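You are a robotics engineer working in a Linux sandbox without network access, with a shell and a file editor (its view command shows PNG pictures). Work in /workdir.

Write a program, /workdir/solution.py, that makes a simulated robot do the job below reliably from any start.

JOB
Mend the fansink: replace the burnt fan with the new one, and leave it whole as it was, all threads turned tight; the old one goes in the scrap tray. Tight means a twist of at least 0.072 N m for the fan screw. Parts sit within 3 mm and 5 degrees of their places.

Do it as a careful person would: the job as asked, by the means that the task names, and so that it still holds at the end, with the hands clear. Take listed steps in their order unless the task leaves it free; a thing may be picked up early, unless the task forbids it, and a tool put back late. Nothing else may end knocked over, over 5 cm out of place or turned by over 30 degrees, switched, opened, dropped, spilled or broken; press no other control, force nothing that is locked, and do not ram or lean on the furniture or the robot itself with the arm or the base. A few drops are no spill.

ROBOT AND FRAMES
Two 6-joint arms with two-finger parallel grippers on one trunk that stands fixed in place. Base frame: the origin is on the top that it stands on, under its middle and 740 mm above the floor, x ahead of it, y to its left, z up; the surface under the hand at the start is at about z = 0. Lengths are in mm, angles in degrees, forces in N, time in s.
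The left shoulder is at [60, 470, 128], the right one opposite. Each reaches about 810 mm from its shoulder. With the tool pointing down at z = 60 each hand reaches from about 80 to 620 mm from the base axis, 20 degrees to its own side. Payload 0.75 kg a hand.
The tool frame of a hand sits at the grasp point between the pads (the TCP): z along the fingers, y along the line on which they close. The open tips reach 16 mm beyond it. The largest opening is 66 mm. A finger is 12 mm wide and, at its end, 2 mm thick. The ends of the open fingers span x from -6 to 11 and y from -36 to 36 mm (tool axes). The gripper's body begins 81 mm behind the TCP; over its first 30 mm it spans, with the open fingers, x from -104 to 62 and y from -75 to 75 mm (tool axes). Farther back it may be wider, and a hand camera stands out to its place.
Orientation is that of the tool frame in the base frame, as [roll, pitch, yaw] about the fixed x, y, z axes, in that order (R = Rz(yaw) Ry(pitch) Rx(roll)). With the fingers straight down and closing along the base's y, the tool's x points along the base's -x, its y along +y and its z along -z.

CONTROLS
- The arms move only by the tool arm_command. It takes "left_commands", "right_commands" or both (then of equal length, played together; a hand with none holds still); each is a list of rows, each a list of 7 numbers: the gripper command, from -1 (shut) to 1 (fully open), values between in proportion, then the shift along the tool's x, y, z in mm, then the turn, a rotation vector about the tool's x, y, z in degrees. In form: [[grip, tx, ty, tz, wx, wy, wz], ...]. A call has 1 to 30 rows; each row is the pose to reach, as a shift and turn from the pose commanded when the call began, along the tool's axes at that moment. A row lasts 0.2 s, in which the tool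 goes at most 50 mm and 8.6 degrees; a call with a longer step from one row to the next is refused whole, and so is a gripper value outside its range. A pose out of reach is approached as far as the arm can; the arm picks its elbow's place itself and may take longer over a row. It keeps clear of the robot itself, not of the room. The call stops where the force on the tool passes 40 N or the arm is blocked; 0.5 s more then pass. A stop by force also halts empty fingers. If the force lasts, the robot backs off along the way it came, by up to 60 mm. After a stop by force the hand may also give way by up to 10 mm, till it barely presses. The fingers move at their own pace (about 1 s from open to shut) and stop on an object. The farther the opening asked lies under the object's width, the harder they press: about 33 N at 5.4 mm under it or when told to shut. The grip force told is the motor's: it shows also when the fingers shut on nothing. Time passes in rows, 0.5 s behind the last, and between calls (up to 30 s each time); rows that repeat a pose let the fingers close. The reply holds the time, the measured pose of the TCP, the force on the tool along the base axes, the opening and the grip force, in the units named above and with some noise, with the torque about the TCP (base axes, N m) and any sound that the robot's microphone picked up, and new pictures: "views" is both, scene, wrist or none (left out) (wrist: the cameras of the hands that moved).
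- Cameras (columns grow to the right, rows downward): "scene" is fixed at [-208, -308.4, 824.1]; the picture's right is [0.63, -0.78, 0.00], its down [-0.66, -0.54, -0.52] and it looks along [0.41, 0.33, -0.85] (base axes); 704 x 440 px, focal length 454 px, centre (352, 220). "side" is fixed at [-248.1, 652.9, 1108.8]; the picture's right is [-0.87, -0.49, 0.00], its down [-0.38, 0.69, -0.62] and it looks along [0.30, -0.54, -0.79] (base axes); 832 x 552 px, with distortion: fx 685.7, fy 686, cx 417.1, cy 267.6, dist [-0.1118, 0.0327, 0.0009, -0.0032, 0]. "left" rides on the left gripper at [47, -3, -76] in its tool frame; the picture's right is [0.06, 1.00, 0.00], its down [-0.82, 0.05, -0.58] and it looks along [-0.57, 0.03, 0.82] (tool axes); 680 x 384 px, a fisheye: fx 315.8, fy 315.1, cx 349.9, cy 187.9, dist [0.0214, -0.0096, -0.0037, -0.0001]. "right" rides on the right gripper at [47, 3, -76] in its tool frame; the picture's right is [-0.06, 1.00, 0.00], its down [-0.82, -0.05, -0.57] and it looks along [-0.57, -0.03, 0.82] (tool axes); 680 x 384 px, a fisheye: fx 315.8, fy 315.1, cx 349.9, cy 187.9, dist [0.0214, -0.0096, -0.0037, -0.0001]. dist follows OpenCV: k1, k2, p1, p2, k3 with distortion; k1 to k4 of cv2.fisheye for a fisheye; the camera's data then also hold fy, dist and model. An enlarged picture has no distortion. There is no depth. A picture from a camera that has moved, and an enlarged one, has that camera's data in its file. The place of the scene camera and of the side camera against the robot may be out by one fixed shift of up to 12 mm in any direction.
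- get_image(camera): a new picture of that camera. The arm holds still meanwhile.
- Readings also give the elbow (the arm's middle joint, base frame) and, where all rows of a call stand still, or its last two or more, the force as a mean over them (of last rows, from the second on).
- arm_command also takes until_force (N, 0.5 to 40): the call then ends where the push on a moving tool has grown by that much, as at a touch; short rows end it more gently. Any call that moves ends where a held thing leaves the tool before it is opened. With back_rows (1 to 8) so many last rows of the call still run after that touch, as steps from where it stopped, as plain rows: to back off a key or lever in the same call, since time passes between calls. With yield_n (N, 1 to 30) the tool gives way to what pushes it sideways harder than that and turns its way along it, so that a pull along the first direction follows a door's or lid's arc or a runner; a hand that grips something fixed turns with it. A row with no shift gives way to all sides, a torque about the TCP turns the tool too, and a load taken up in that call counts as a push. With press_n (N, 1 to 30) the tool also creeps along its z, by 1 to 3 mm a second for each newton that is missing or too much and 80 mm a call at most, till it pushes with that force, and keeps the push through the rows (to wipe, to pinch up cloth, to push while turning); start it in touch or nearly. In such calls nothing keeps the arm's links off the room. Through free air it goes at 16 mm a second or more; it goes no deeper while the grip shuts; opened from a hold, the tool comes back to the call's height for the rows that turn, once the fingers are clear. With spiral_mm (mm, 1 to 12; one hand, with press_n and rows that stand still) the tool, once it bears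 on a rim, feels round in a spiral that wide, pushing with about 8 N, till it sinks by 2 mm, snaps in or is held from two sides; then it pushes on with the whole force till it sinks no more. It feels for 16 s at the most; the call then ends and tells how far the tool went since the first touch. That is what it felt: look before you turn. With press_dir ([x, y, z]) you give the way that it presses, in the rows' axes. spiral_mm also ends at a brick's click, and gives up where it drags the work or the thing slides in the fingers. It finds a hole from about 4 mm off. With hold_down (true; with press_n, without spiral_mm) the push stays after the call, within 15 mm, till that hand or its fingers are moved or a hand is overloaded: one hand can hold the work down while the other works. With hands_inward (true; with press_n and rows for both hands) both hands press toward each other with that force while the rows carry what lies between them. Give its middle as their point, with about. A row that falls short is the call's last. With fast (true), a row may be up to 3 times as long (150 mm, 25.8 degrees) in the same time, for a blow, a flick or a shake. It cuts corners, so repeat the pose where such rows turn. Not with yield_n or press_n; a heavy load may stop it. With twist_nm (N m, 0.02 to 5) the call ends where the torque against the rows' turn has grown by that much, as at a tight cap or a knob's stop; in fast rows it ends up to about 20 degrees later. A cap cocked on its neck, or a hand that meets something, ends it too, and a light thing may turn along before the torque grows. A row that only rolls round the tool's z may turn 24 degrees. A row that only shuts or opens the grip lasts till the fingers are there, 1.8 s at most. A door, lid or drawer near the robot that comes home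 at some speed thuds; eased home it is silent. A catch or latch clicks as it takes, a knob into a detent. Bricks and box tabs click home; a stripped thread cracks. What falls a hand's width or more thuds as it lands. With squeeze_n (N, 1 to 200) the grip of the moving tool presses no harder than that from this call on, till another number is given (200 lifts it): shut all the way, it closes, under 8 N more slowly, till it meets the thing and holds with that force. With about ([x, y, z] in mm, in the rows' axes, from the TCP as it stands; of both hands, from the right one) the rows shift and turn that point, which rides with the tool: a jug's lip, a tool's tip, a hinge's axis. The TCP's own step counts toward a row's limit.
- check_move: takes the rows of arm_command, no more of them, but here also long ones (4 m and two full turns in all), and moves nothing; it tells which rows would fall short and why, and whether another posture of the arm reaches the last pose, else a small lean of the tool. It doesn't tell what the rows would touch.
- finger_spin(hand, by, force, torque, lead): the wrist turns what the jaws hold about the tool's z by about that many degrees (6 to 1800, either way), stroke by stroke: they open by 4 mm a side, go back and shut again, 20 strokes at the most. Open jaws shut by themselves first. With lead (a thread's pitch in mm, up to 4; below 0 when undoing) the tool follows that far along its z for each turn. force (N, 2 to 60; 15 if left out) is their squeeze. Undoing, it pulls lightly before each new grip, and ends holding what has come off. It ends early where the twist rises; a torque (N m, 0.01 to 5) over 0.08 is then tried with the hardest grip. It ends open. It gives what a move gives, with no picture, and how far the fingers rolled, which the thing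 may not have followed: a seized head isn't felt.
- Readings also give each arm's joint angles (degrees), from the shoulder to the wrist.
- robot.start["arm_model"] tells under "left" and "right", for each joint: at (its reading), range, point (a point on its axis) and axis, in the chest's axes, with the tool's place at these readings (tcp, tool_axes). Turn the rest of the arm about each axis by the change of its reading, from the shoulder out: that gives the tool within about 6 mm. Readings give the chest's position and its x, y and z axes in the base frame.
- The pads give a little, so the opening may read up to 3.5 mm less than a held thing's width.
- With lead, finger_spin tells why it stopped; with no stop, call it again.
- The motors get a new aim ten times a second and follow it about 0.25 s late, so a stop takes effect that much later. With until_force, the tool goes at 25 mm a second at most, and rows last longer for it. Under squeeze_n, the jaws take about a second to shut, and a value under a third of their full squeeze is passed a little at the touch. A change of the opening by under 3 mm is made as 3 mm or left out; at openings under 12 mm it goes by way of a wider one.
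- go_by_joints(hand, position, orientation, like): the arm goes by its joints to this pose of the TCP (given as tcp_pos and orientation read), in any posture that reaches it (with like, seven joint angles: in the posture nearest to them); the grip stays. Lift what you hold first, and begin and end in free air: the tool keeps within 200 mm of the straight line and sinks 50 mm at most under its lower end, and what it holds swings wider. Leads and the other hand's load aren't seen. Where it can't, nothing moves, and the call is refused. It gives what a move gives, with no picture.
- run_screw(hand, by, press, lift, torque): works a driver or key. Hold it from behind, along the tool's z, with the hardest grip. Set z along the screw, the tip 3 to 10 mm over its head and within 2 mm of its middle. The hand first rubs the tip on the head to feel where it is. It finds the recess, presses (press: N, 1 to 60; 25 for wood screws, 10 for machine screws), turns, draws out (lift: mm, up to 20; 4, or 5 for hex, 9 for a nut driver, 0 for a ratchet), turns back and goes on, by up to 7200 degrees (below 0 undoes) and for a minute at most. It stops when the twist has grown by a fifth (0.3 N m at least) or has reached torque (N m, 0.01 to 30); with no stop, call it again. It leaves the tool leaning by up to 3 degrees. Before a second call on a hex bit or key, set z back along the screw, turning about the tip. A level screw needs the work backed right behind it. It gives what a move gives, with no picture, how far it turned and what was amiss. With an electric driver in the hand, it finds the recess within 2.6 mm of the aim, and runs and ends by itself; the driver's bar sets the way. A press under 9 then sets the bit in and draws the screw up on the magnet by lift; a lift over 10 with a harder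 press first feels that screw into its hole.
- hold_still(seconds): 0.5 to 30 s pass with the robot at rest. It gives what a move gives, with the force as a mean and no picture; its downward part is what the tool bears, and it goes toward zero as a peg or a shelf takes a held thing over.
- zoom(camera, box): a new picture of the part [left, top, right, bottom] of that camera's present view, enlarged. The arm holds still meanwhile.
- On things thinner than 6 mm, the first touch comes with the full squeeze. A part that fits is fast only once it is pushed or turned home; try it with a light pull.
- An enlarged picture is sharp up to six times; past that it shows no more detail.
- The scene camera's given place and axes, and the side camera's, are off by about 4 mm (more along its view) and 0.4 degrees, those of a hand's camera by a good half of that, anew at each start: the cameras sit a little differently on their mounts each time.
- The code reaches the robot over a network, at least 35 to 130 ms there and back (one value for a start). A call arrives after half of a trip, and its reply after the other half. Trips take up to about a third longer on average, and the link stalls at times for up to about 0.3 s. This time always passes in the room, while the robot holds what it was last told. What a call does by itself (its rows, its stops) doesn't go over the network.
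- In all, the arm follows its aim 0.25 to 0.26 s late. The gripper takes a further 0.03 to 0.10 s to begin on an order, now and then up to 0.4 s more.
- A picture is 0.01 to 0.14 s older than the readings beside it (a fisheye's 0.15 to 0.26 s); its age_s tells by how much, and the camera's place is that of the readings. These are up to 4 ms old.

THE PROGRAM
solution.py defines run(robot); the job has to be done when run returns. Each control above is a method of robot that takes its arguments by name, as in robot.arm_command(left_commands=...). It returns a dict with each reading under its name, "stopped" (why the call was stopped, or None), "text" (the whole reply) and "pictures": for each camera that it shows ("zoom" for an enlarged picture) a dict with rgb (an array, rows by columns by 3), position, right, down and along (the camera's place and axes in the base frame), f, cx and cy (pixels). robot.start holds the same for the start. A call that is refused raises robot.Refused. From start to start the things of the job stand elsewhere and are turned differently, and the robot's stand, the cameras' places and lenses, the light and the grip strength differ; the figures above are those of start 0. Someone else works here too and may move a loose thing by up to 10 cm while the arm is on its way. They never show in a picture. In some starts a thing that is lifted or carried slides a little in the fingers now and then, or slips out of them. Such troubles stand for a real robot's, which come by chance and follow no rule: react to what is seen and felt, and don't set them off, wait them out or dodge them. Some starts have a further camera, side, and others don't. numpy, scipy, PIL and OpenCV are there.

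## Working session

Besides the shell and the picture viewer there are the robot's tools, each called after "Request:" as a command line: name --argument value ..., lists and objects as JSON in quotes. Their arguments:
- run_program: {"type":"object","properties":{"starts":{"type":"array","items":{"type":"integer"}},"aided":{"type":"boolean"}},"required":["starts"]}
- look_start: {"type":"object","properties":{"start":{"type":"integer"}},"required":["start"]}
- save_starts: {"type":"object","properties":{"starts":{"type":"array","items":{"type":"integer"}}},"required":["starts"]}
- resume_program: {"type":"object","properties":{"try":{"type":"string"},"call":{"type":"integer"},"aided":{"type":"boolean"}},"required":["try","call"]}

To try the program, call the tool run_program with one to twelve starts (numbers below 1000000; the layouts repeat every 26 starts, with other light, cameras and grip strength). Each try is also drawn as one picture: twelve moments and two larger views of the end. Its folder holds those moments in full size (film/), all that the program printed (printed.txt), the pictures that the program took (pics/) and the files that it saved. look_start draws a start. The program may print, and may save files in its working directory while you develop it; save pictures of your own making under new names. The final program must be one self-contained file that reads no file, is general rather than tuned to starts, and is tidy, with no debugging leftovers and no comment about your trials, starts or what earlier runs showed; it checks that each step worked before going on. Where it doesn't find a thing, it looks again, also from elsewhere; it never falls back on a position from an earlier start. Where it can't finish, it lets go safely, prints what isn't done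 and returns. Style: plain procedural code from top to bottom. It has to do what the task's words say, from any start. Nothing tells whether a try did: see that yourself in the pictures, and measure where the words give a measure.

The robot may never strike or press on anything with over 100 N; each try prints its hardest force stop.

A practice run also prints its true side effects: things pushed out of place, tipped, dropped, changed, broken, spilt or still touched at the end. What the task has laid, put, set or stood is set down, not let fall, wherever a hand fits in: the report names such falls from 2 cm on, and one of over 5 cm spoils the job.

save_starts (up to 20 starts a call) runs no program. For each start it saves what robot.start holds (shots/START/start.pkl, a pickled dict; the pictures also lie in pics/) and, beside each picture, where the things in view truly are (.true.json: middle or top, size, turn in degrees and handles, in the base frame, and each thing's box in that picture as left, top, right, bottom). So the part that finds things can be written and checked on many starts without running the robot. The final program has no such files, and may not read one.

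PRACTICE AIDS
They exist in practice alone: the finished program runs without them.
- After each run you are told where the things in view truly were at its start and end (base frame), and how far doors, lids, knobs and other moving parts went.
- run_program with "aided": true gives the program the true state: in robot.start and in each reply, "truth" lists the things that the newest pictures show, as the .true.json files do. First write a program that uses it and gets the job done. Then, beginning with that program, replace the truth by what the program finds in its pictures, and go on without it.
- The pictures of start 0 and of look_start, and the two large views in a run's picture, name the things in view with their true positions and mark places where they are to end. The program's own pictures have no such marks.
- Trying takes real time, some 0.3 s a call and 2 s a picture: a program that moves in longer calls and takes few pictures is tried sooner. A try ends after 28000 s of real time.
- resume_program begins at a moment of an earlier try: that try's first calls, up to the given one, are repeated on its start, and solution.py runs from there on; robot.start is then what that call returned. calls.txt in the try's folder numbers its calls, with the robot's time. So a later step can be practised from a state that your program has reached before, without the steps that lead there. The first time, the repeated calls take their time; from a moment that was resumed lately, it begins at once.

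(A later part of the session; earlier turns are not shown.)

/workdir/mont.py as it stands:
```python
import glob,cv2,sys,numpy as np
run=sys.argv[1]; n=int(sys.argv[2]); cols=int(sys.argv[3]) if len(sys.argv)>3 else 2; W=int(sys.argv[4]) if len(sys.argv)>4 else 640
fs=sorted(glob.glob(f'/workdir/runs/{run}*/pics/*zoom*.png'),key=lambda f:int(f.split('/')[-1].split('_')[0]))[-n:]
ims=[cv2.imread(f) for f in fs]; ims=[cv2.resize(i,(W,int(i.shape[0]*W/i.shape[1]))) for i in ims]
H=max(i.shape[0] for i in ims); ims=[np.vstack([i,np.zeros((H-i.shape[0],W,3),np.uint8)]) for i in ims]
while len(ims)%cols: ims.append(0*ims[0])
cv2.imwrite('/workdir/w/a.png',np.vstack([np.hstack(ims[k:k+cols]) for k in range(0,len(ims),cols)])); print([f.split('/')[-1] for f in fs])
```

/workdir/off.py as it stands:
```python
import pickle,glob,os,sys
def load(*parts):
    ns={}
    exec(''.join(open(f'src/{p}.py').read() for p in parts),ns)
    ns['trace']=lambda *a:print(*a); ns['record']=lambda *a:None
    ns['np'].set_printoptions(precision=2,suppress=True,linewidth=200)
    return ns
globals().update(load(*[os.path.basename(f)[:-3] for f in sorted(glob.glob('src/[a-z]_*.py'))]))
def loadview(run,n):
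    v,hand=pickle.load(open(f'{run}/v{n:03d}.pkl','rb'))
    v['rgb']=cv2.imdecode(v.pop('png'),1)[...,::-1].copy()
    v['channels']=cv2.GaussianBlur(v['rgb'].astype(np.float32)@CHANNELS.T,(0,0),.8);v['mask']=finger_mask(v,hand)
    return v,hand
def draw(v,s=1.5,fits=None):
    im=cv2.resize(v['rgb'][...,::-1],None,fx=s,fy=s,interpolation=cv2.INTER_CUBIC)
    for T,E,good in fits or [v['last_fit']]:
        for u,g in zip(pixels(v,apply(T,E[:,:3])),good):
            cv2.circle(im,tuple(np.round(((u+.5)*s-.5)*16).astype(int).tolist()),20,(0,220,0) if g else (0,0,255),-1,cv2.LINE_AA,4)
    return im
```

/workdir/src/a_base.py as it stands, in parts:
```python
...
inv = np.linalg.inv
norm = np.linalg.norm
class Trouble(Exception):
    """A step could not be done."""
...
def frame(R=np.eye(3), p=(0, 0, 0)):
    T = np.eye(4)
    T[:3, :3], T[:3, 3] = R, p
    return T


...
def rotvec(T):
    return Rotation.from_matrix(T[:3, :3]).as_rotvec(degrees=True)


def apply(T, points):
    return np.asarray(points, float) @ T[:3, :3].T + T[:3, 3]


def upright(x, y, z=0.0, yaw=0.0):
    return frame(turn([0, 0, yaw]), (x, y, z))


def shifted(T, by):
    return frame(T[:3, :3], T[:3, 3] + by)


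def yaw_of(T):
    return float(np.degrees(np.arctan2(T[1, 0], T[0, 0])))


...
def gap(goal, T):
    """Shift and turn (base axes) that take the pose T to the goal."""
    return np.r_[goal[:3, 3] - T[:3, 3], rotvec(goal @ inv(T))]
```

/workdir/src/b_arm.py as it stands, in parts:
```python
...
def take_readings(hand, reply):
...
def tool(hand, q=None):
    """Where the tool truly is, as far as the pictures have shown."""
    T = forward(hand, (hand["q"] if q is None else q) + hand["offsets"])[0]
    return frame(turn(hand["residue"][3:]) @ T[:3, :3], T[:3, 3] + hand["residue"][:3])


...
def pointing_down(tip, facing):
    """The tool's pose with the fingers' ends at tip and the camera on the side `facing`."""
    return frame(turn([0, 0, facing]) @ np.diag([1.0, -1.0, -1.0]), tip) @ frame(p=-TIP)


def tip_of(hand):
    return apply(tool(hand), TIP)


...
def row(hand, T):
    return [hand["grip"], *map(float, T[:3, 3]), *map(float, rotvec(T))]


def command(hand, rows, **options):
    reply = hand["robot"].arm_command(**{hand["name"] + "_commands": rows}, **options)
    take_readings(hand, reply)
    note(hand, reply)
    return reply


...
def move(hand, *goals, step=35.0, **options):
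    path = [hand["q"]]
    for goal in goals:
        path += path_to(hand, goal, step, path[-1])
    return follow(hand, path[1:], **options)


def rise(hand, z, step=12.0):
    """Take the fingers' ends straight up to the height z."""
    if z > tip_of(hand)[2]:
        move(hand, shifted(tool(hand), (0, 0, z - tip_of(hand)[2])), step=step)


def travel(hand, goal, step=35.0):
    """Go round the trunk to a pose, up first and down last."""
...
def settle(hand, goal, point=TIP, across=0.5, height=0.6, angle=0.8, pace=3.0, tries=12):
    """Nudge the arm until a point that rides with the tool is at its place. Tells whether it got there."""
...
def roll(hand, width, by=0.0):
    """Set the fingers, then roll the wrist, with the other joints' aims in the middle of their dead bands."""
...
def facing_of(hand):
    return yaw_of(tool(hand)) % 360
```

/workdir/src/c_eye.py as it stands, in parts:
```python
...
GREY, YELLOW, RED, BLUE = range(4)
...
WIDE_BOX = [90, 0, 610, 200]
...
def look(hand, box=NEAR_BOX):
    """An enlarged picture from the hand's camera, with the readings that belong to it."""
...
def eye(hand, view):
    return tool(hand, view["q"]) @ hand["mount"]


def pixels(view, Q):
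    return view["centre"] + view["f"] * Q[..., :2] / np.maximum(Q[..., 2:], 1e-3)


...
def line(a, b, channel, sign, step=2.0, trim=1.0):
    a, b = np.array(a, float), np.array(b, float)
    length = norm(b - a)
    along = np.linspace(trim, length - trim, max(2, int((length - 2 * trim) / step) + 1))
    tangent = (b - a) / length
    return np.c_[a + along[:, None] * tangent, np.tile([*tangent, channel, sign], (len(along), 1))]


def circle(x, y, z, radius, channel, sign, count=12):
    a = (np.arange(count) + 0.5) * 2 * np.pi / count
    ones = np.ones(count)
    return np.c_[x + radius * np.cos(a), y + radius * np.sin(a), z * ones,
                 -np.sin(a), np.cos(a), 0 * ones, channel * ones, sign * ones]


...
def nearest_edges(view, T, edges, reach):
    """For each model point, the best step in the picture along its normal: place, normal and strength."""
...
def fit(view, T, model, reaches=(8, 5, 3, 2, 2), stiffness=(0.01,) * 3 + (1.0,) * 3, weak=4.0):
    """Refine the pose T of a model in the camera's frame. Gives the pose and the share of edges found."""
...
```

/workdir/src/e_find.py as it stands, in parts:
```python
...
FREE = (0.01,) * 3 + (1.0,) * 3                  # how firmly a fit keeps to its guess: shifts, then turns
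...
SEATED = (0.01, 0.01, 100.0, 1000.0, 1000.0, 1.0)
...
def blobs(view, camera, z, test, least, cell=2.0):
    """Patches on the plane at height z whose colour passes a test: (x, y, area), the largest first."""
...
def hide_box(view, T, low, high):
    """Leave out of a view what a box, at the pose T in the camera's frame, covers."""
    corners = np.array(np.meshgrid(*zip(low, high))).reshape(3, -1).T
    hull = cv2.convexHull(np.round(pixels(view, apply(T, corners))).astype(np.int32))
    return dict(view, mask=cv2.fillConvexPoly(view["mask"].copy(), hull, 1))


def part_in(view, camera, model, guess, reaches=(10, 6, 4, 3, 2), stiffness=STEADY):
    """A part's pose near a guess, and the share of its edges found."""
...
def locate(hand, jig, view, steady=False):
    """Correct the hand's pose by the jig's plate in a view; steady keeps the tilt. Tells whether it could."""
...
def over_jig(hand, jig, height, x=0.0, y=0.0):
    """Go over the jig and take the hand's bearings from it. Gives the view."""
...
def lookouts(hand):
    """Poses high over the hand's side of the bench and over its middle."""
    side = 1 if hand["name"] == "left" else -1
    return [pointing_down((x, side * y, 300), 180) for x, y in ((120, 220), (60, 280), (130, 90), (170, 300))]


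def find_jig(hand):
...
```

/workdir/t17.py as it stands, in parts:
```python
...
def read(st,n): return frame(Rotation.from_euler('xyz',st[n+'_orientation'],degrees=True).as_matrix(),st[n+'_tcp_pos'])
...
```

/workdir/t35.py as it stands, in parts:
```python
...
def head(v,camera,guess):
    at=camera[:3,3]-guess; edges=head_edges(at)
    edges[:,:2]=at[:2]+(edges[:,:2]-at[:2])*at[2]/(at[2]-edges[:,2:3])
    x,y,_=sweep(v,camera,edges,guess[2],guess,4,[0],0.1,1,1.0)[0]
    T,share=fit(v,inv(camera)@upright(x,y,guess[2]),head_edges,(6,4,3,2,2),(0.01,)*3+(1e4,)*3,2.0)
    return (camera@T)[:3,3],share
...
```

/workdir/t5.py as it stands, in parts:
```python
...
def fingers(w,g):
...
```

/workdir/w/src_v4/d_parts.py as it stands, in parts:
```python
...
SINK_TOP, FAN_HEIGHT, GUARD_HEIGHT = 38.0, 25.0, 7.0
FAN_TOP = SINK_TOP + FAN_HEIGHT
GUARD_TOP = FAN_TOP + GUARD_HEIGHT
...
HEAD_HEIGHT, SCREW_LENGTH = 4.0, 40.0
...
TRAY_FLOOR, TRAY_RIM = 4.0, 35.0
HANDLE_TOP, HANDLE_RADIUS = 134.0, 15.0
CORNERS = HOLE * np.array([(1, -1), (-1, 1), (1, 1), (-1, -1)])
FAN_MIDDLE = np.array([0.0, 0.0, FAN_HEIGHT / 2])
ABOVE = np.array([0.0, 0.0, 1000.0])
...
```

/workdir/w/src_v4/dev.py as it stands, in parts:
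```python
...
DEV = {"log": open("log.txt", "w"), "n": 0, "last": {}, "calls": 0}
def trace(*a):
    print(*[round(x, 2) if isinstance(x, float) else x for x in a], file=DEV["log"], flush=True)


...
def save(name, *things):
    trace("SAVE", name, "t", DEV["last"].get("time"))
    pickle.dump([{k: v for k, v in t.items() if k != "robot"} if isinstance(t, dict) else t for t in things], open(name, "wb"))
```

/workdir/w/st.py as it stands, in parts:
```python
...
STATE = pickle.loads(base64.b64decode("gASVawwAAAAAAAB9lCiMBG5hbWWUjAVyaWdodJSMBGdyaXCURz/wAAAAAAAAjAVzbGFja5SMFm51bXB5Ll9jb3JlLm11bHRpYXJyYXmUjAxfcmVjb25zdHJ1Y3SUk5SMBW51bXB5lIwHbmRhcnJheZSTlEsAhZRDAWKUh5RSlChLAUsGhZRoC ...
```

View /workdir/w/a.png

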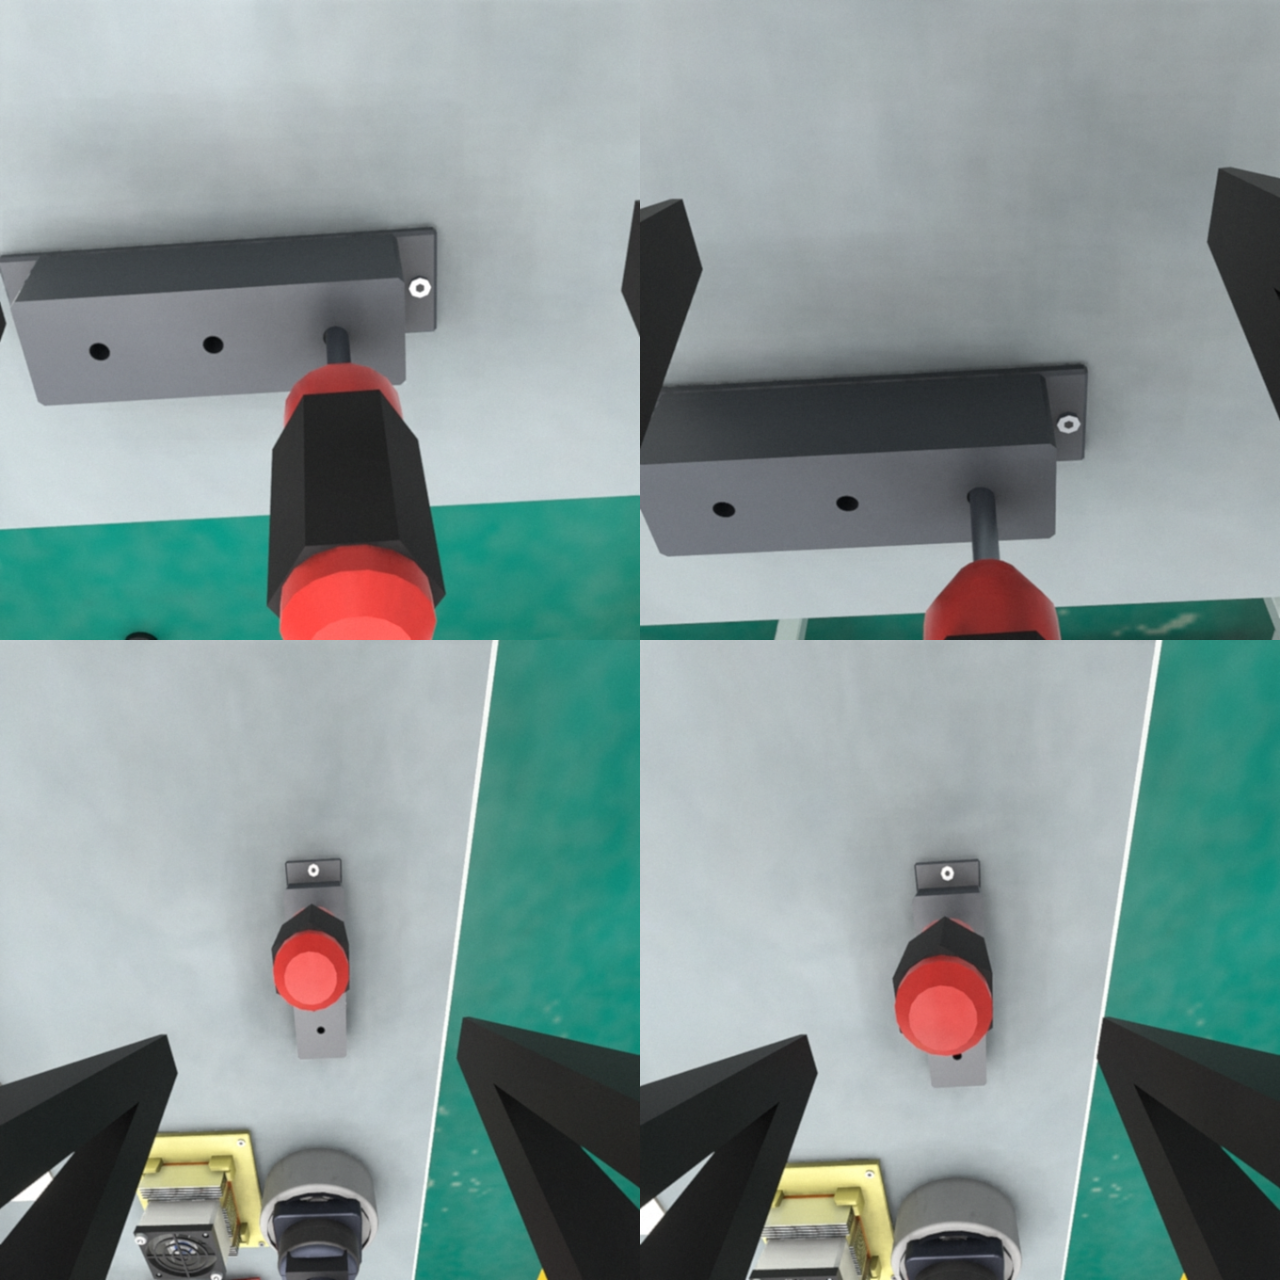

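```bash
cd /workdir && ls runs/045_start51/*.pkl && cat > t81.py <<'E'
from off import *
run='runs/045_start51'
ns=sorted(int(f[-7:-4]) for f in glob.glob(run+'/v*.pkl'))[-4:]
V=[loadview(run,n) for n in ns]
_,jig=pickle.load(open(run+'/s5.pkl','rb'))
def ray(k,u,v):
    view,h=V[k]; C=inv(jig)@eye(h,view); p=(np.array([u,v])+.5)*680/640-.5
    d=C[:3,:3]@np.r_[(p-view['centre'])/view['f'],1]; return C[:3,3],d/norm(d)
def tri(*obs):
    A=np.zeros((3,3));b=np.zeros(3)
    R=[ray(*o) for o in obs]
    for o,d in R: P=np.eye(3)-np.outer(d,d);A+=P;b+=P@o
    x=np.linalg.solve(A,b); return x,[round(float(norm(np.cross(x-o,d))),2) for o,d in R]
def plane(k,u,v,ax,val):
    o,d=ray(k,u,v); return o+d*(val-o[ax])/d[ax]
print('hole',tri((0,336,334),(1,341,496)))
print('hole2',tri((0,213,344),(1,207,503)))
print('hole3',tri((0,99,351),(1,84,509),(2,320,390),(3,317,416)))
print('bolt',tri((0,420,288),(1,429,424),(2,313,230),(3,307,233)))
print('cap',plane(2,310,337,2,134),plane(3,303,375,2,134),tri((2,310,337),(3,303,375)))
hx=tri((0,336,334),(1,341,496))[0]
for n,p in (('hexb1',(304,392)),('hexb2',(377,390)),('hext1',(302,546)),('hext2',(397,544))): print(n,plane(0,*p,0,hx[0]+14))
for n,p in (('rack fl',(16,301)),('rack fr',(402,277)),('rack bl',(43,405)),('rack br',(405,383))): print(n,plane(0,*p,2,hx[2]))
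print('shaft top',plane(1,346,559,0,hx[0]+3),'shaft w',plane(1,332,540,0,hx[0]),plane(1,358,540,0,hx[0]))
print('hole w',plane(1,327,497,2,hx[2]),plane(1,355,497,2,hx[2]))
print('cap r',plane(3,269,375,2,134),plane(3,337,375,2,134))
E
python3 t81.py
```

```text
runs/045_start51/s5.pkl
runs/045_start51/v001.pkl
runs/045_start51/v002.pkl
runs/045_start51/v003.pkl
runs/045_start51/v004.pkl
runs/045_start51/v005.pkl
runs/045_start51/v006.pkl
runs/045_start51/v007.pkl
hole (array([-115.12, -232.27,   31.85]), [0.36, 0.36])
hole2 (array([-116.84, -200.21,   30.49]), [0.37, 0.37])
hole3 (array([-117.28, -170.29,   30.08]), [0.6, 0.37, 0.41, 0.26])
bolt (array([-117.19, -256.24,    5.53]), [0.65, 0.14, 0.36, 0.2])
cap [-117.72 -235.98  134.  ] [-118.06 -236.46  134.  ] (array([-117.6 , -234.35,  128.72]), [0.13, 0.13])
hexb1 [-101.12 -225.61   78.74]
hexb2 [-101.12 -240.62   79.49]
hext1 [-101.12 -226.07  124.58]
hext2 [-101.12 -241.75  125.19]
rack fl [-100.25 -152.52   31.85]
rack fr [-100.07 -249.04   31.85]
rack bl [-131.91 -151.65   31.85]
rack br [-131.31 -249.29   31.85]
shaft top [-112.12 -233.32   52.6 ] shaft w [-115.12 -230.33   44.83] [-115.12 -236.05   45.14]
hole w [-115.24 -229.34   31.85] [-115.65 -235.89   31.85]
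cap r [-109.21 -236.9   134.  ] [-126.91 -236.02  134.  ]
```

```bash
cd /workdir && cat > t82.py <<'E'
from off import *
from scipy.optimize import minimize
P0=dict(rt=9.0,r2=13.3,z2=125.0,r3=13.9,zt=121.0,zb=74.5,R=16.1)
def make(P):
    def driver_edges(at):
        shoulder,foot=circle(0,0,P['z2'],P['r2'],RED,1,40),circle(0,0,P['zt'],P['r3'],RED,1,40)
        edges=[circle(0,0,130,P['rt'],GREY,0,24),shoulder[shoulder[:,:2]@at[:2]<0],foot[foot[:,:2]@at[:2]>0]]
        cs=[P['R']*np.array([np.cos(a),np.sin(a)]) for a in np.radians(np.arange(-30,331,60))]
        facing=[(at[:2]-a)@(a+b)>0 for a,b in zip(cs,cs[1:])]
        for k,(a,b) in enumerate(zip(cs,cs[1:])):
            if facing[k]: edges.append(line((*a,P['zb']),(*b,P['zb']),GREY,-1,1.5))
            if facing[k]!=facing[k-1]:
                ends=[(*a,P['zt']),(*a,P['zb'])][::1 if facing[k] else -1]
                edges.append(line(*ends,GREY,-1,3))
        return np.vstack(edges)
    return driver_edges
run='runs/045_start51'
_,jig=pickle.load(open(run+'/s5.pkl','rb'))
V=[loadview(run,n) for n in (4,6,7)]+[loadview('runs/044_start51',n) for n in (4,8)]
def go(P,show=False):
    tot=0;ims=[]
    for v,h in V:
        C=eye(h,v); T,s=fit(v,inv(C)@jig@upright(-117.5,-234,4),make(P),(24,16,10,6,4,3,2),FREE)
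        _,E,_=v['last_fit']; f,n,st=nearest_edges(v,T,E,3); m=((f-pixels(v,apply(T,E[:,:3])))*n).sum(1)
        tot+=np.mean(np.minimum(m**2,2))
        if show: print(round(s,2),(inv(jig)@C@T)[:3,3],rotvec(inv(jig)@C@T)); 
        if show:
            im=draw(v,2); c=(pixels(v,apply(T,(0,0,105)))*2).astype(int); im=cv2.copyMakeBorder(im,300,300,300,300,0); ims.append(im[c[1]:c[1]+600,c[0]+90:c[0]+510])
    if show: cv2.imwrite('w/a.png',np.vstack([np.hstack(ims[:3]),np.hstack(ims[3:]+[0*ims[0]])]))
    return tot
keys=['rt','r2','z2','r3','zt','zb']
r=minimize(lambda x:go({**P0,**dict(zip(keys,x))}),[P0[k] for k in keys],method='Powell',options=dict(maxfev=260,xtol=.05))
P={**P0,**dict(zip(keys,np.round(r.x,2)))}; print(P,r.fun); go(P,True)
E
python3 t82.py
```

```text
{'rt': np.float64(9.0), 'r2': np.float64(13.32), 'z2': np.float64(124.41), 'r3': np.float64(13.47), 'zt': np.float64(117.75), 'zb': np.float64(71.28), 'R': 16.1} 0.46016781076120644
1.0 [-118.5  -231.38    2.87] [ 1.4  -0.03  0.02]
0.97 [-117.11 -232.      2.58] [ 1.3  -0.24  0.08]
0.96 [-117.08 -231.8     3.  ] [ 1.36 -0.33  0.12]
0.97 [-117.23 -232.83    2.45] [ 1.14 -0.12 -0.05]
0.96 [-117.01 -233.42    2.19] [ 1.23 -0.08 -0.06]
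```

View /workdir/w/a.png

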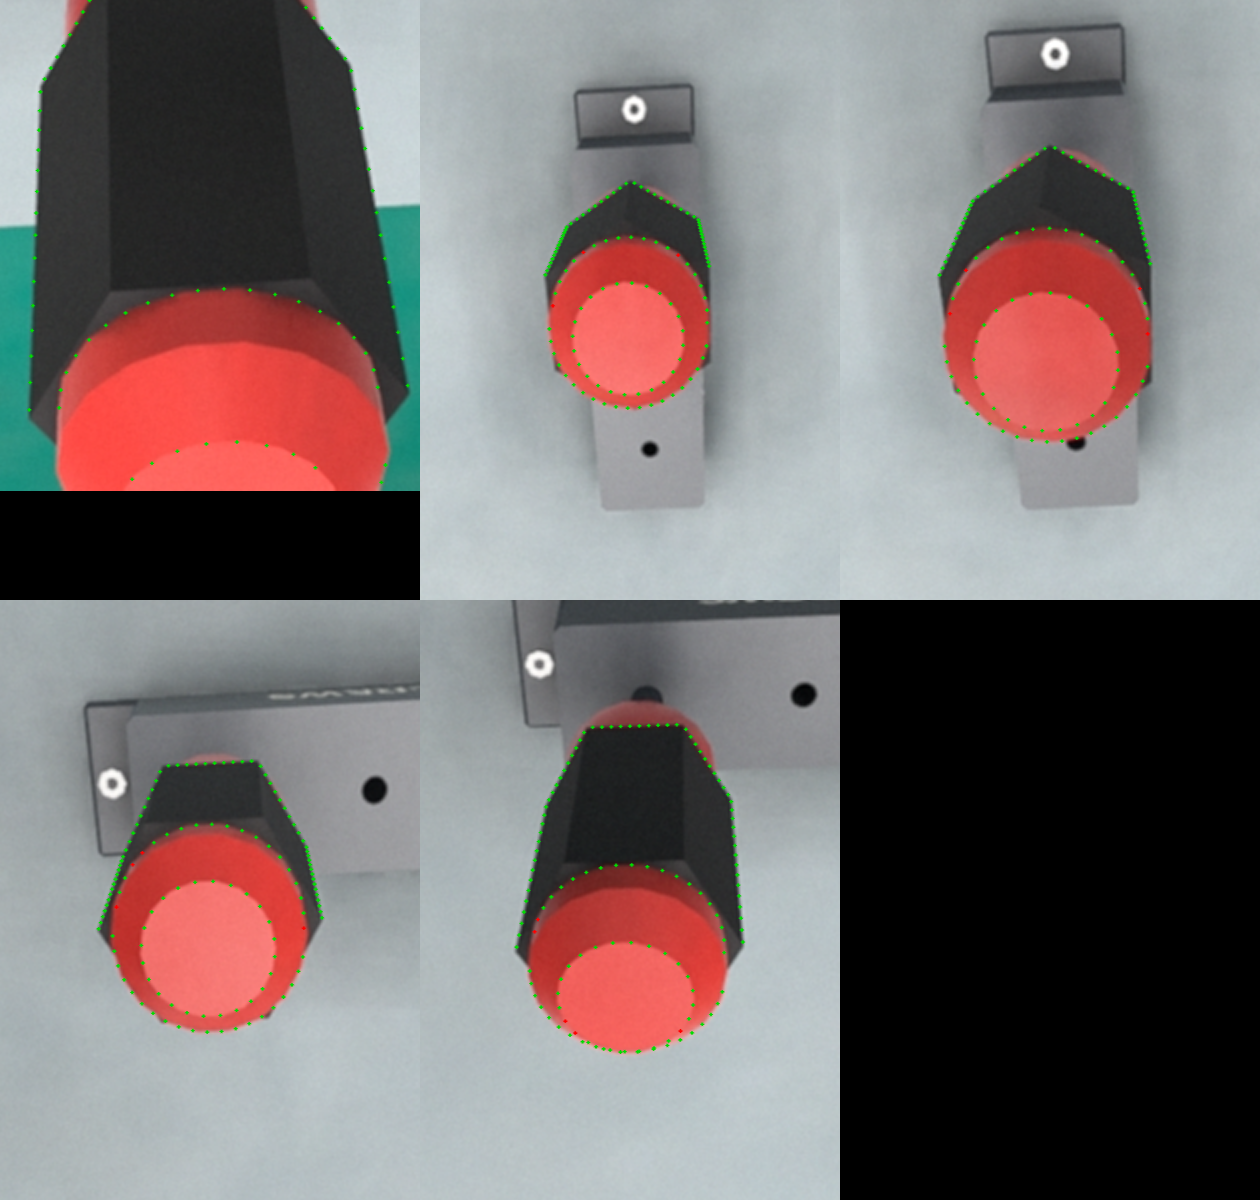

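```bash
cd /workdir && git mv -k src/h_job.py src/i_job.py 2>/dev/null || mv src/h_job.py src/i_job.py; ls src; python3 - <<'E'
p='src/d_parts.py'; s=open(p).read()
s+='''

def driver_edges(at):
    """The screwdriver's handle, with z from the tip and x across two flats: its red cap and its dark hexagon."""
    shoulder, foot = circle(0, 0, 124.4, 13.3, RED, 1, 40), circle(0, 0, 117.8, 13.5, RED, 1, 40)
    edges = [circle(0, 0, DRIVER_LENGTH, 9.0, GREY, 0, 24),
             shoulder[shoulder[:, :2] @ at[:2] < 0], foot[foot[:, :2] @ at[:2] > 0]]
    corners = [16.1 * np.array([np.cos(a), np.sin(a)]) for a in np.radians(np.arange(-30, 331, 60))]
    facing = [(at[:2] - a) @ (a + b) > 0 for a, b in zip(corners, corners[1:])]
    for k, (a, b) in enumerate(zip(corners, corners[1:])):
        if facing[k]:
            edges.append(line((*a, 71.3), (*b, 71.3), GREY, -1, 1.5))
        if facing[k] != facing[k - 1]:
            edges.append(line(*[(*a, 117.8), (*a, 71.3)][::1 if facing[k] else -1], GREY, -1, 3))
    return np.vstack(edges)
'''
s=s.replace('''HANDLE_TOP, HANDLE_RADIUS = 134.0, 15.0
''','''HANDLE_TOP, HANDLE_RADIUS = 134.0, 15.0
DRIVER_LENGTH, RACK_TOP = 130.0, 31.0
''')
open(p,'w').write(s)
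open('src/h_driver.py','w').write('''

# ---------------------------------------------------------------- the screwdriver

DRIVER_BOX = [240, 50, 460, 270]
GRIP_AT = 77.0                         # the fingers' ends over the driver's tip: low enough to leave the tip in sight


def caps_in(hand, view):
    return [blob[:2] for blob in blobs(view, eye(hand, view), HANDLE_TOP - 4, is_red, 300) if blob[2] < 1500]


def find_driver(hand):
    """The screwdriver that stands in its rack."""
    for pose in lookouts(hand):
        travel(hand, pose)
        for cap in caps_in(hand, look(hand, WIDE_BOX)):
            if norm(np.subtract(cap, pose[:2, 3])) > 250:
                continue
            travel(hand, pointing_down((*cap, HANDLE_TOP + 35), 210))
            view = look(hand)
            fits = [part_in(view, eye(hand, view), driver_edges, upright(x, y, HANDLE_TOP - DRIVER_LENGTH, yaw),
                            (16, 10, 6, 4, 3, 2), FREE) for x, y in caps_in(hand, view) for yaw in (-20, 0, 20)]
            driver, share = max(fits, key=lambda f: f[1], default=(None, 0))
            trace("driver", share, cap, None if driver is None else (driver[:3, 3], rotvec(driver)))
            if share > 0.75:
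                return driver
    raise Trouble("the screwdriver was not found")


def along_driver(driver, height):
    """The tool in line with the driver, across two flats, with the fingers' ends at this height over its tip."""
    return driver @ pointing_down((0, 0, height), 210)
''')
E
cat > x14.py <<'E'

def run(robot):
    hand = STATE
    hand["robot"] = robot
    take_readings(hand, robot.start)
    hand["sightings"] = []
    jig = find_jig(hand)
    over_jig(hand, jig, 106)
    driver = find_driver(hand)
    for h in (140, 105, GRIP_AT):
        move(hand, along_driver(driver, h + 4), step=10)
        view = look(hand, DRIVER_BOX)
        seen, share = part_in(view, eye(hand, view), driver_edges, driver, (20, 14, 9, 6, 4, 3, 2), FREE)
        print(h, share, gap(seen, driver), rotvec(seen))
        driver = seen
    print(settle(hand, along_driver(driver, GRIP_AT), across=0.5, height=1.0, angle=0.5))
    roll(hand, 0)
    pose = inv(tool(hand)) @ driver
    def see(label):
        view = look(hand, DRIVER_BOX)
        p, share = part_in(view, hand["mount"], driver_edges, pose, (20, 14, 9, 6, 4, 3, 2), FREE)
        print(label, "w", hand["width"], share, "tip in tool", p[:3, 3], "axis", p[:3, 2], "tip at", (tool(hand) @ p)[:3, 3], hand["force"])
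        return p
    print("expected", pose[:3, 3])
    pose = see("gripped")
    start = tool(hand)
    settle(hand, shifted(start, (0, 0, 33)), pose[:3, 3], across=1.0, height=2.5, angle=1.0, pace=4, tries=5)
    pose = see("drawn")
    look(hand, [320, 55, 380, 115])
    rise(hand, 200)
    pose = see("up")
    rim = apply(jig, (24.5, -24.5, GUARD_TOP))
    travel(hand, pointing_down(rim + [0, 0, GRIP_AT + 25], 180))
    pose = see("over")
    look(hand)
    save("s6.pkl", hand, jig, pose, start)
    look(hand, [320, 45, 390, 115])
E
./mk.sh "w/st.py x14.py"
```

```text
a_base.py
b_arm.py
c_eye.py
d_parts.py
dev.py
e_find.py
f_screws.py
g_carry.py
i_job.py
undefined {'base64'} unused ['run', 'run']
```

Request:
resume_program --try "037_start51" --call 527 --aided true

```text
start 51: the program ran to its end; ended at 707 s after 52 calls; force stops 0; side effects: fc driver is still touched; picture: runs/046_start51/film.png
truly, at the start (base frame, mm): server heat sink middle [110.0, 0.0, 39.0], turned -90.0 degrees; new fan middle [161.0, -246.0, 13.0], turned 130.0 degrees; finger guard middle [110.0, 0.0, 66.0], turned -90.0 degrees; fan screw middle [86.0, 24.0, 54.0], turned -90.0 degrees; fan screw middle [134.0, -25.0, 54.0], turned -90.0 degrees; burnt fan middle [110.0, 0.0, 51.0], turned -90.0 degrees; scrap tray top [129.0, 219.0, 4.0], turned -84.0 degrees; cold plate leaflet middle [336.0, -210.0, 133.0], turned 90.0 degrees; fansink leaflet middle [365.0, 296.0, 133.0], turned -96.0 degrees; dust cap middle [535.0, 171.0, 10.0], turned 90.0 degrees; dust cap middle [535.0, 229.0, 10.0], turned 90.0 degrees; scrap tray middle [129.0, 219.0, 18.0], turned -84.0 degrees; copper base plate middle [580.0, -160.0, 9.0], turned 90.0 degrees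; hose fitting middle [615.0, 176.0, 23.0], turned 90.0 degrees; hex driver middle [602.0, 340.0, 69.0], turned 90.0 degrees; manifold block middle [580.0, -305.0, 8.0], turned 90.0 degrees
truly, at the end (base frame, mm): server heat sink middle [110.0, 0.0, 39.0], turned -90.0 degrees; new fan middle [110.0, 0.0, 51.0], turned -90.0 degrees; finger guard middle [110.0, 0.0, 66.0], turned -90.0 degrees; fan screw middle [86.0, 25.0, 54.0], turned 126.0 degrees; fan screw middle [134.0, -25.0, 54.0], turned 120.0 degrees; burnt fan middle [129.0, 220.0, 17.0], turned -89.0 degrees; scrap tray top [129.0, 219.0, 4.0], turned -84.0 degrees; short cross screwdriver middle [132.0, -23.0, 150.0], turned -119.0 degrees; scrap tray middle [129.0, 219.0, 18.0], turned -84.0 degrees; cold plate leaflet middle [336.0, -210.0, 133.0], turned 90.0 degrees; fansink leaflet middle [365.0, 296.0, 133.0], turned -96.0 degrees
140 0.956140350877193 [ 0.12 -0.2   0.09 -0.    0.02 -0.26] [ 1.13 -0.1  -0.58]
105 0.8596491228070176 [-0.16  0.05  0.53  0.01  0.01 -0.13] [ 1.14 -0.1  -0.71]
77.0 0.7666666666666667 [ 0.28  0.    0.37  0.03 -0.05  0.1 ] [ 1.17 -0.14 -0.61]
True
expected [-0.1   0.26 93.93]
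gripped w 27.0 0.7446808510638298 tip in tool [ 0.2   0.32 93.73] axis [-0.   -0.01 -1.  ] tip at [ -12.6  -238.06    3.95] [-0.98  4.29  0.03]
drawn w 27.0 0.7916666666666666 tip in tool [ 0.19  0.31 93.8 ] axis [-0.   -0.01 -1.  ] tip at [ -12.73 -238.21   36.31] [-0.8   1.54 -7.09]
up w 27.0 0.8163265306122449 tip in tool [ 0.26  0.28 94.11] axis [-0. -0. -1.] tip at [ -12.36 -238.85  121.15] [-0.61  0.91 -6.47]
over w 27.0 0.7818181818181819 tip in tool [ 1.86 -0.25 96.81] axis [-0.02  0.   -1.  ] tip at [128.21 -30.53  85.46] [0.04 2.16 3.93]
```

```bash
cd /workdir && python3 mont.py 046 9 3 450; grep -E "^driver" runs/046*/log.txt
```

```text
['600_zoom.png', '603_zoom.png', '607_zoom.png', '620_zoom.png', '622_zoom.png', '625_zoom.png', '628_zoom.png', '630_zoom.png', '632_zoom.png']
driver 0.92 (np.float64(-5.950289606986189), np.float64(-236.90244668326022)) (array([ -12.55, -237.81,    2.76]), array([ 1.13, -0.12, -0.32]))
```

View /workdir/w/a.png

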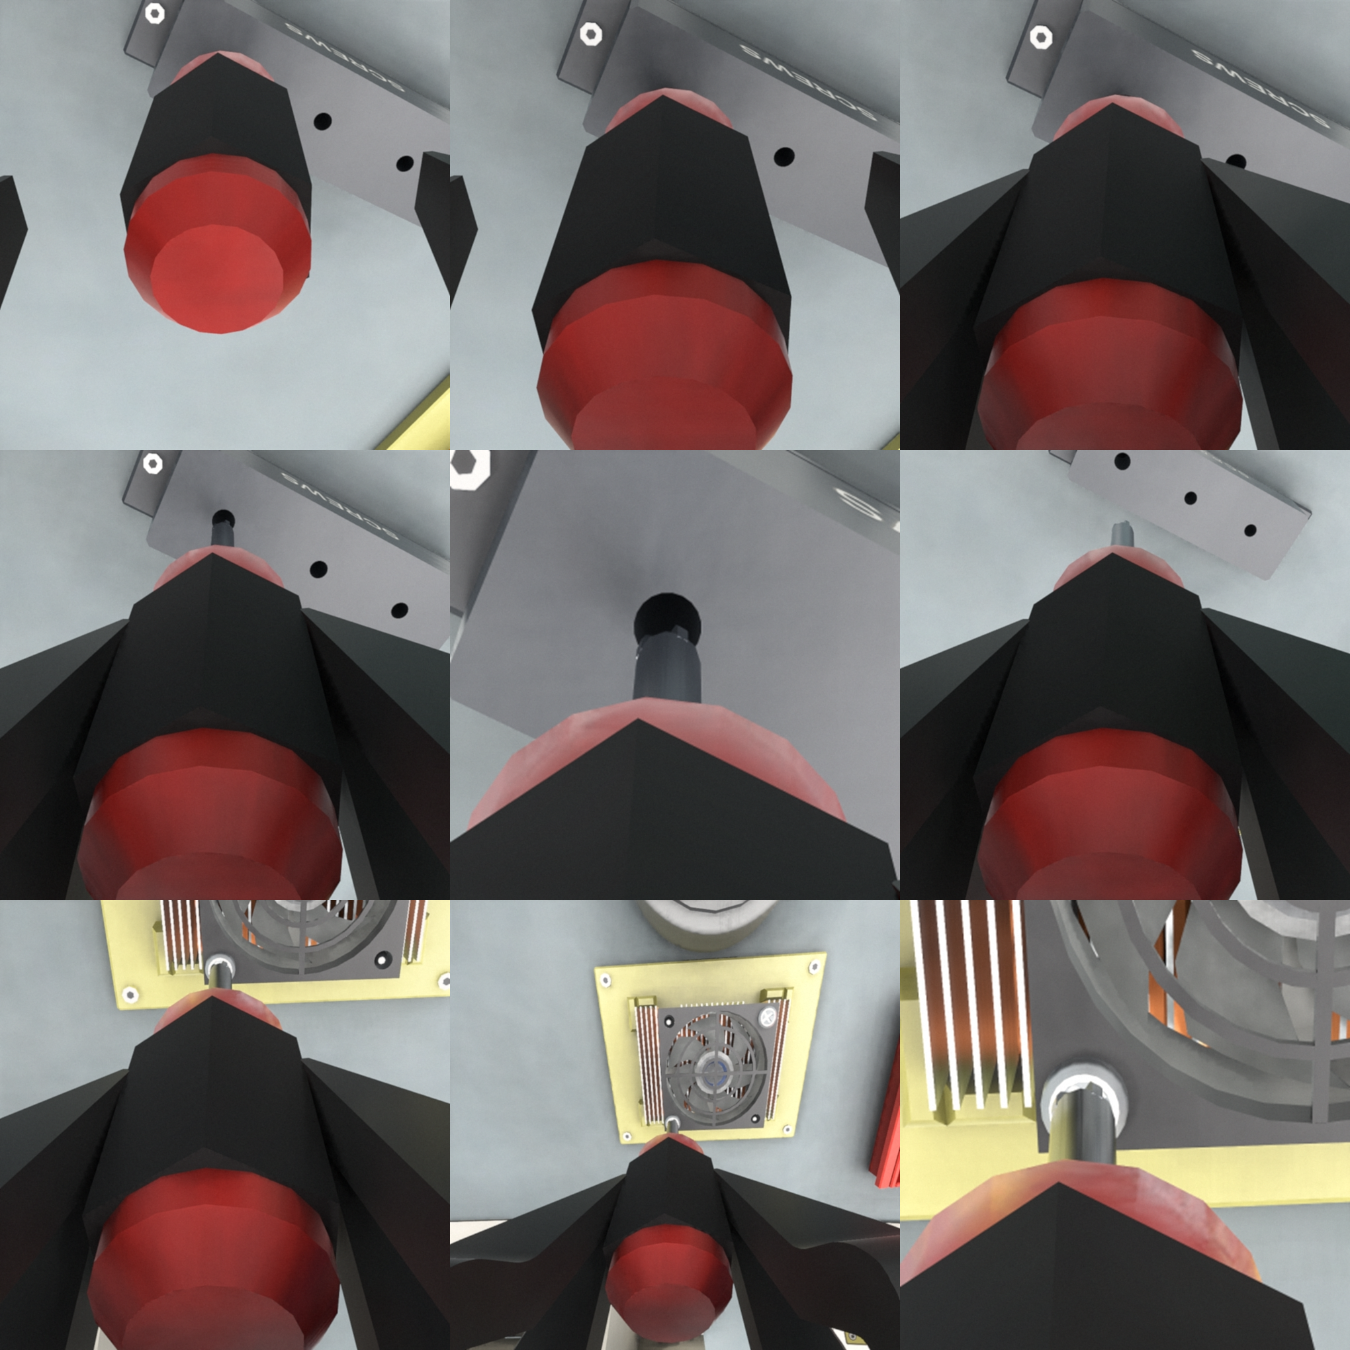

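```bash
cd /workdir && ls runs/046_start51/v*.pkl | tail -1; tail -1 runs/046_start51/calls.txt; cat > t83.py <<'E'
from off import *
run='runs/046_start51'
h,jig,pose,start=pickle.load(open(run+'/s6.pkl','rb'))
N=max(int(f[-7:-4]) for f in glob.glob(run+'/v*.pkl'))
ims=[]
for n,m in ((N-5,N-4),(N-3,N-3),(N-2,N),(N-1,N)):
    v,hh=loadview(run,n)
    p,s=part_in(v,hh['mount'],driver_edges,pose,(20,14,9,6,4,3,2),FREE); print(n,round(s,2),p[:3,3],p[:3,2])
    v2,_=loadview(run,m); T=inv(hh['mount'])@p
    E=np.vstack([circle(0,0,0,.8,0,0,8),circle(0,0,6,2.9,0,0,24),circle(0,0,18,2.9,0,0,24),circle(0,0,64,13.4,0,0,80)])
    sc=1 if n!=m else 3
    im=draw(v2,sc,[(T,E,np.ones(len(E),bool))]); c=(pixels(v2,T[:3,3])*sc).astype(int); im=cv2.copyMakeBorder(im,300,300,300,300,0); ims.append(im[c[1]+150:c[1]+600,c[0]+50:c[0]+550])
cv2.imwrite('w/a.png',np.vstack([np.hstack(ims[:2]),np.hstack(ims[2:])]))
E
python3 t83.py
```

```text
runs/046_start51/v015.pkl
579 706.8 s zoom
10 0.84 [ 0.32  0.29 94.25] [-0.   -0.01 -1.  ]
12 0.82 [ 0.35  0.26 94.41] [-0.01 -0.   -1.  ]
13 0.8 [ 1.93 -0.27 96.85] [-0.02  0.   -1.  ]
14 0.68 [ 1.88 -0.23 97.09] [-0.02  0.   -1.  ]
```

View /workdir/w/a.png

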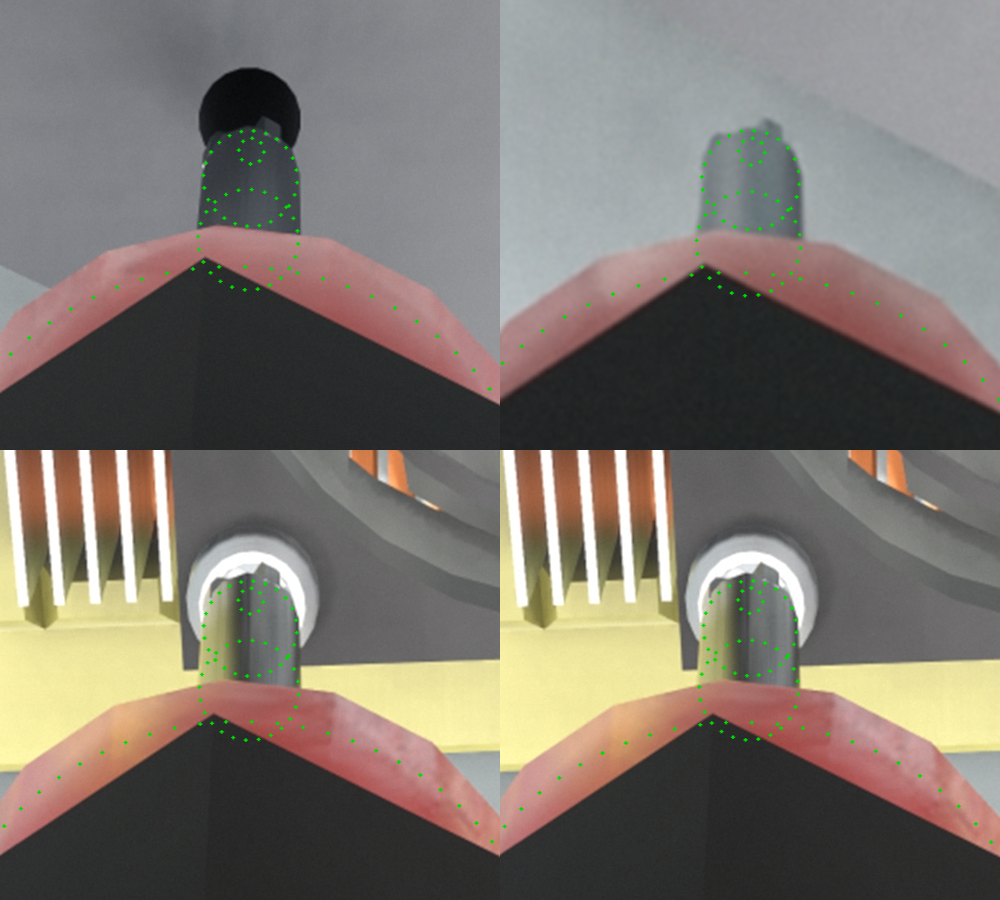

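```bash
cd /workdir && python3 - <<'E'
def sub(p,old,new):
    s=open(p).read(); assert s.count(old)==1,(p,old,s.count(old)); open(p,'w').write(s.replace(old,new))
sub('src/d_parts.py','''    edges = [circle(0, 0, DRIVER_LENGTH, 9.0, GREY, 0, 24),
''','''    edges = [circle(0, 0, DRIVER_LENGTH, 9.0, GREY, 0, 24),
''')
s=open('src/h_driver.py').read()
s+='''

def see_driver(hand, driver):
    """Measure how the driver sits in the fingers. Gives the view with the driver left out."""
    view = look(hand)
    if not 24 < hand["width"] < 31:
        raise Trouble("the screwdriver slipped out of the fingers")
    pose, share = part_in(view, hand["mount"], driver_edges, driver["pose"], (20, 14, 9, 6, 4, 3, 2), FREE)
    trace("held driver", share, pose[:3, 3], pose[:3, 2], yaw_of(pose))
    if share < 0.5:
        raise Trouble("the screwdriver cannot be made out in the fingers")
    driver["pose"], T = pose, inv(hand["mount"]) @ pose
    return hide_box(hide_box(view, T, (-16, -17, 58), (16, 17, DRIVER_LENGTH)), T, (-4, -4, 0), (4, 4, 58))


def driver_at(driver, tip, facing):
    """The tool's pose that stands the held driver upright with its tip at a point."""
    goal = frame(p=tip) @ inv(driver["pose"])
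    return frame(p=tip) @ upright(0, 0, 0, facing - yaw_of(goal)) @ inv(driver["pose"])


def aim_at_screw(hand, driver, jig, corner, facing):
    """Bring the driver's tip just over a screw's head. Gives the head's top."""
    top = apply(jig, (*corner, GUARD_TOP + HEAD_HEIGHT))
    travel(hand, driver_at(driver, top + [0, 0, 16], facing), step=15)
    for attempt in range(6):
        view, before = see_driver(hand, driver), top
        if not locate(hand, jig, view, steady=attempt > 0):
            continue
        guard, share = part_in(view, eye(hand, view), guard_edges, jig @ upright(0, 0, FAN_TOP), (8, 5, 3, 2, 2), SEATED)
        top = apply(guard, (*corner, GUARD_HEIGHT + HEAD_HEIGHT))
        miss = top + [0, 0, 4] - (tool(hand) @ driver["pose"])[:3, 3]
        trace("aim", share, miss)
        if share > 0.45 and norm(miss[:2]) < 0.7 and abs(miss[2]) < 1.5:
            return top
        settle(hand, driver_at(driver, top + [0, 0, 4], facing), driver["pose"][:3, 3], across=0.4, height=1.0)
    raise Trouble("the screwdriver does not get over a screw")
'''
open('src/h_driver.py','w').write(s)
E
python3 emb.py runs/046_start51/s6.pkl > w/st.py; cat > x15.py <<'E'

def screw_yaws(hand):
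    DEV["last"] = hand["robot"].get_image(camera=hand["name"])
    return [(t["centre"][0], t["yaw"]) for t in DEV["last"].get("truth", []) if t["name"] == "fan screw"]


def extra(r):
    return [l[:260] for l in r["text"].split("\n") if not l.startswith(("left_", "right_", "chest", "time", "truth", "stops so far", "right joints")) and l]


def run(robot):
    hand, jig, pose, start = STATE
    hand["robot"] = robot
    take_readings(hand, robot.start)
    driver = {"pose": pose}
    print(screw_yaws(hand))
    top = aim_at_screw(hand, driver, jig, CORNERS[0], 225)
    f0, t0 = facing_of(hand), DEV["last"]["time"]
    r = robot.run_screw(hand="right", by=150, press=10, lift=4, torque=0.1)
    take_readings(hand, r); hand["slack"] = np.zeros(6)
    print("run_screw", r["time"] - t0, extra(r), "facing", f0, facing_of(hand), "tip", (tool(hand) @ driver["pose"])[:3, 3] - top, screw_yaws(hand))
    see_driver(hand, driver); print(driver["pose"][:3, 3])
    rise(hand, tip_of(hand)[2] + 15, step=4)
    top = aim_at_screw(hand, driver, jig, CORNERS[1], 265)
    def tell(label, r):
        print(label, r["time"], extra(r), "facing", round(facing_of(hand), 1), "tip", (tool(hand) @ driver["pose"])[:3, 3] - top, hand["force"], r["right_wrist_torque"][2])
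    tell("press", command(hand, [row(hand, np.eye(4))] * 8, press_n=8))
    for k in range(2):
        tell("turn", command(hand, [row(hand, upright(0, 0, 0, 3 * j)) for j in range(1, 26)], press_n=8, twist_nm=0.1))
    print(screw_yaws(hand))
    see_driver(hand, driver); print(driver["pose"][:3, 3])
    look(hand, [320, 45, 390, 115])
E
./mk.sh "w/st.py x15.py"
```

```text
undefined {'base64'} unused ['find_driver', 'along_driver', 'run', 'run']
```

Request:
resume_program --try "046_start51" --call 579 --aided true

```text
start 51: the program ran to its end; ended at 771 s after 38 calls; force stops 0; side effects: fc driver is still touched; picture: runs/047_start51/film.png
truly, at the start (base frame, mm): server heat sink middle [110.0, 0.0, 39.0], turned -90.0 degrees; new fan middle [161.0, -246.0, 13.0], turned 130.0 degrees; finger guard middle [110.0, 0.0, 66.0], turned -90.0 degrees; fan screw middle [86.0, 24.0, 54.0], turned -90.0 degrees; fan screw middle [134.0, -25.0, 54.0], turned -90.0 degrees; burnt fan middle [110.0, 0.0, 51.0], turned -90.0 degrees; scrap tray top [129.0, 219.0, 4.0], turned -84.0 degrees; cold plate leaflet middle [336.0, -210.0, 133.0], turned 90.0 degrees; fansink leaflet middle [365.0, 296.0, 133.0], turned -96.0 degrees; dust cap middle [535.0, 171.0, 10.0], turned 90.0 degrees; dust cap middle [535.0, 229.0, 10.0], turned 90.0 degrees; scrap tray middle [129.0, 219.0, 18.0], turned -84.0 degrees; copper base plate middle [580.0, -160.0, 9.0], turned 90.0 degrees; hose fitting middle [615.0, 176.0, 23.0], turned 90.0 degrees; hex driver middle [602.0, 340.0, 69.0], turned 90.0 degrees; manifold block middle [580.0, -305.0, 8.0], turned 90.0 degrees
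truly, at the end (base frame, mm): server heat sink middle [110.0, 0.0, 39.0], turned -90.0 degrees; new fan middle [110.0, 0.0, 51.0], turned -90.0 degrees; finger guard middle [110.0, 0.0, 66.0], turned -90.0 degrees; fan screw middle [85.0, 25.0, 54.0], turned 122.0 degrees; fan screw middle [134.0, -25.0, 54.0], turned 120.0 degrees; burnt fan middle [129.0, 220.0, 17.0], turned -89.0 degrees; scrap tray top [129.0, 219.0, 4.0], turned -84.0 degrees; short cross screwdriver middle [90.0, 27.0, 136.0], turned -62.0 degrees; scrap tray middle [129.0, 219.0, 18.0], turned -84.0 degrees; fansink leaflet middle [365.0, 296.0, 133.0], turned -96.0 degrees; cold plate leaflet middle [336.0, -210.0, 133.0], turned 90.0 degrees
[(86.0, 126.0), (134.0, 120.0)]
run_screw 27.399999999999977 ['the right wrist leant on something, up to 9 N', 'turned: 0.0', 'stopped: the bit has slid off the head'] facing 225.07510157456085 303.03940382970995 tip [-84.75 -30.91  31.83] [(86.0, 127.0), (135.0, 120.0)]
[ 7.03 -1.21 97.32]
press 763.9 [] facing 265.0 tip [ 0.95  3.18 -2.57] [ 0.52 10.8   8.08] 0.02
turn 766.9 ['stopped in row 10 (right hand): the torque grew by the amount asked; the commanded pose is now the measured one'] facing 239.3 tip [ 2.74  4.82 -3.76] [-1.  -8.  -5.2] 0.0
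turn 768.1 ['stopped in row 3 (right hand): the torque grew by the amount asked; the commanded pose is now the measured one'] facing 236.4 tip [ 3.98  6.02 -4.1 ] [-0.3 -9.1 -4.9] -0.02
[(85.0, 122.0), (134.0, 120.0)]
[14.36 -1.61 96.21]
```

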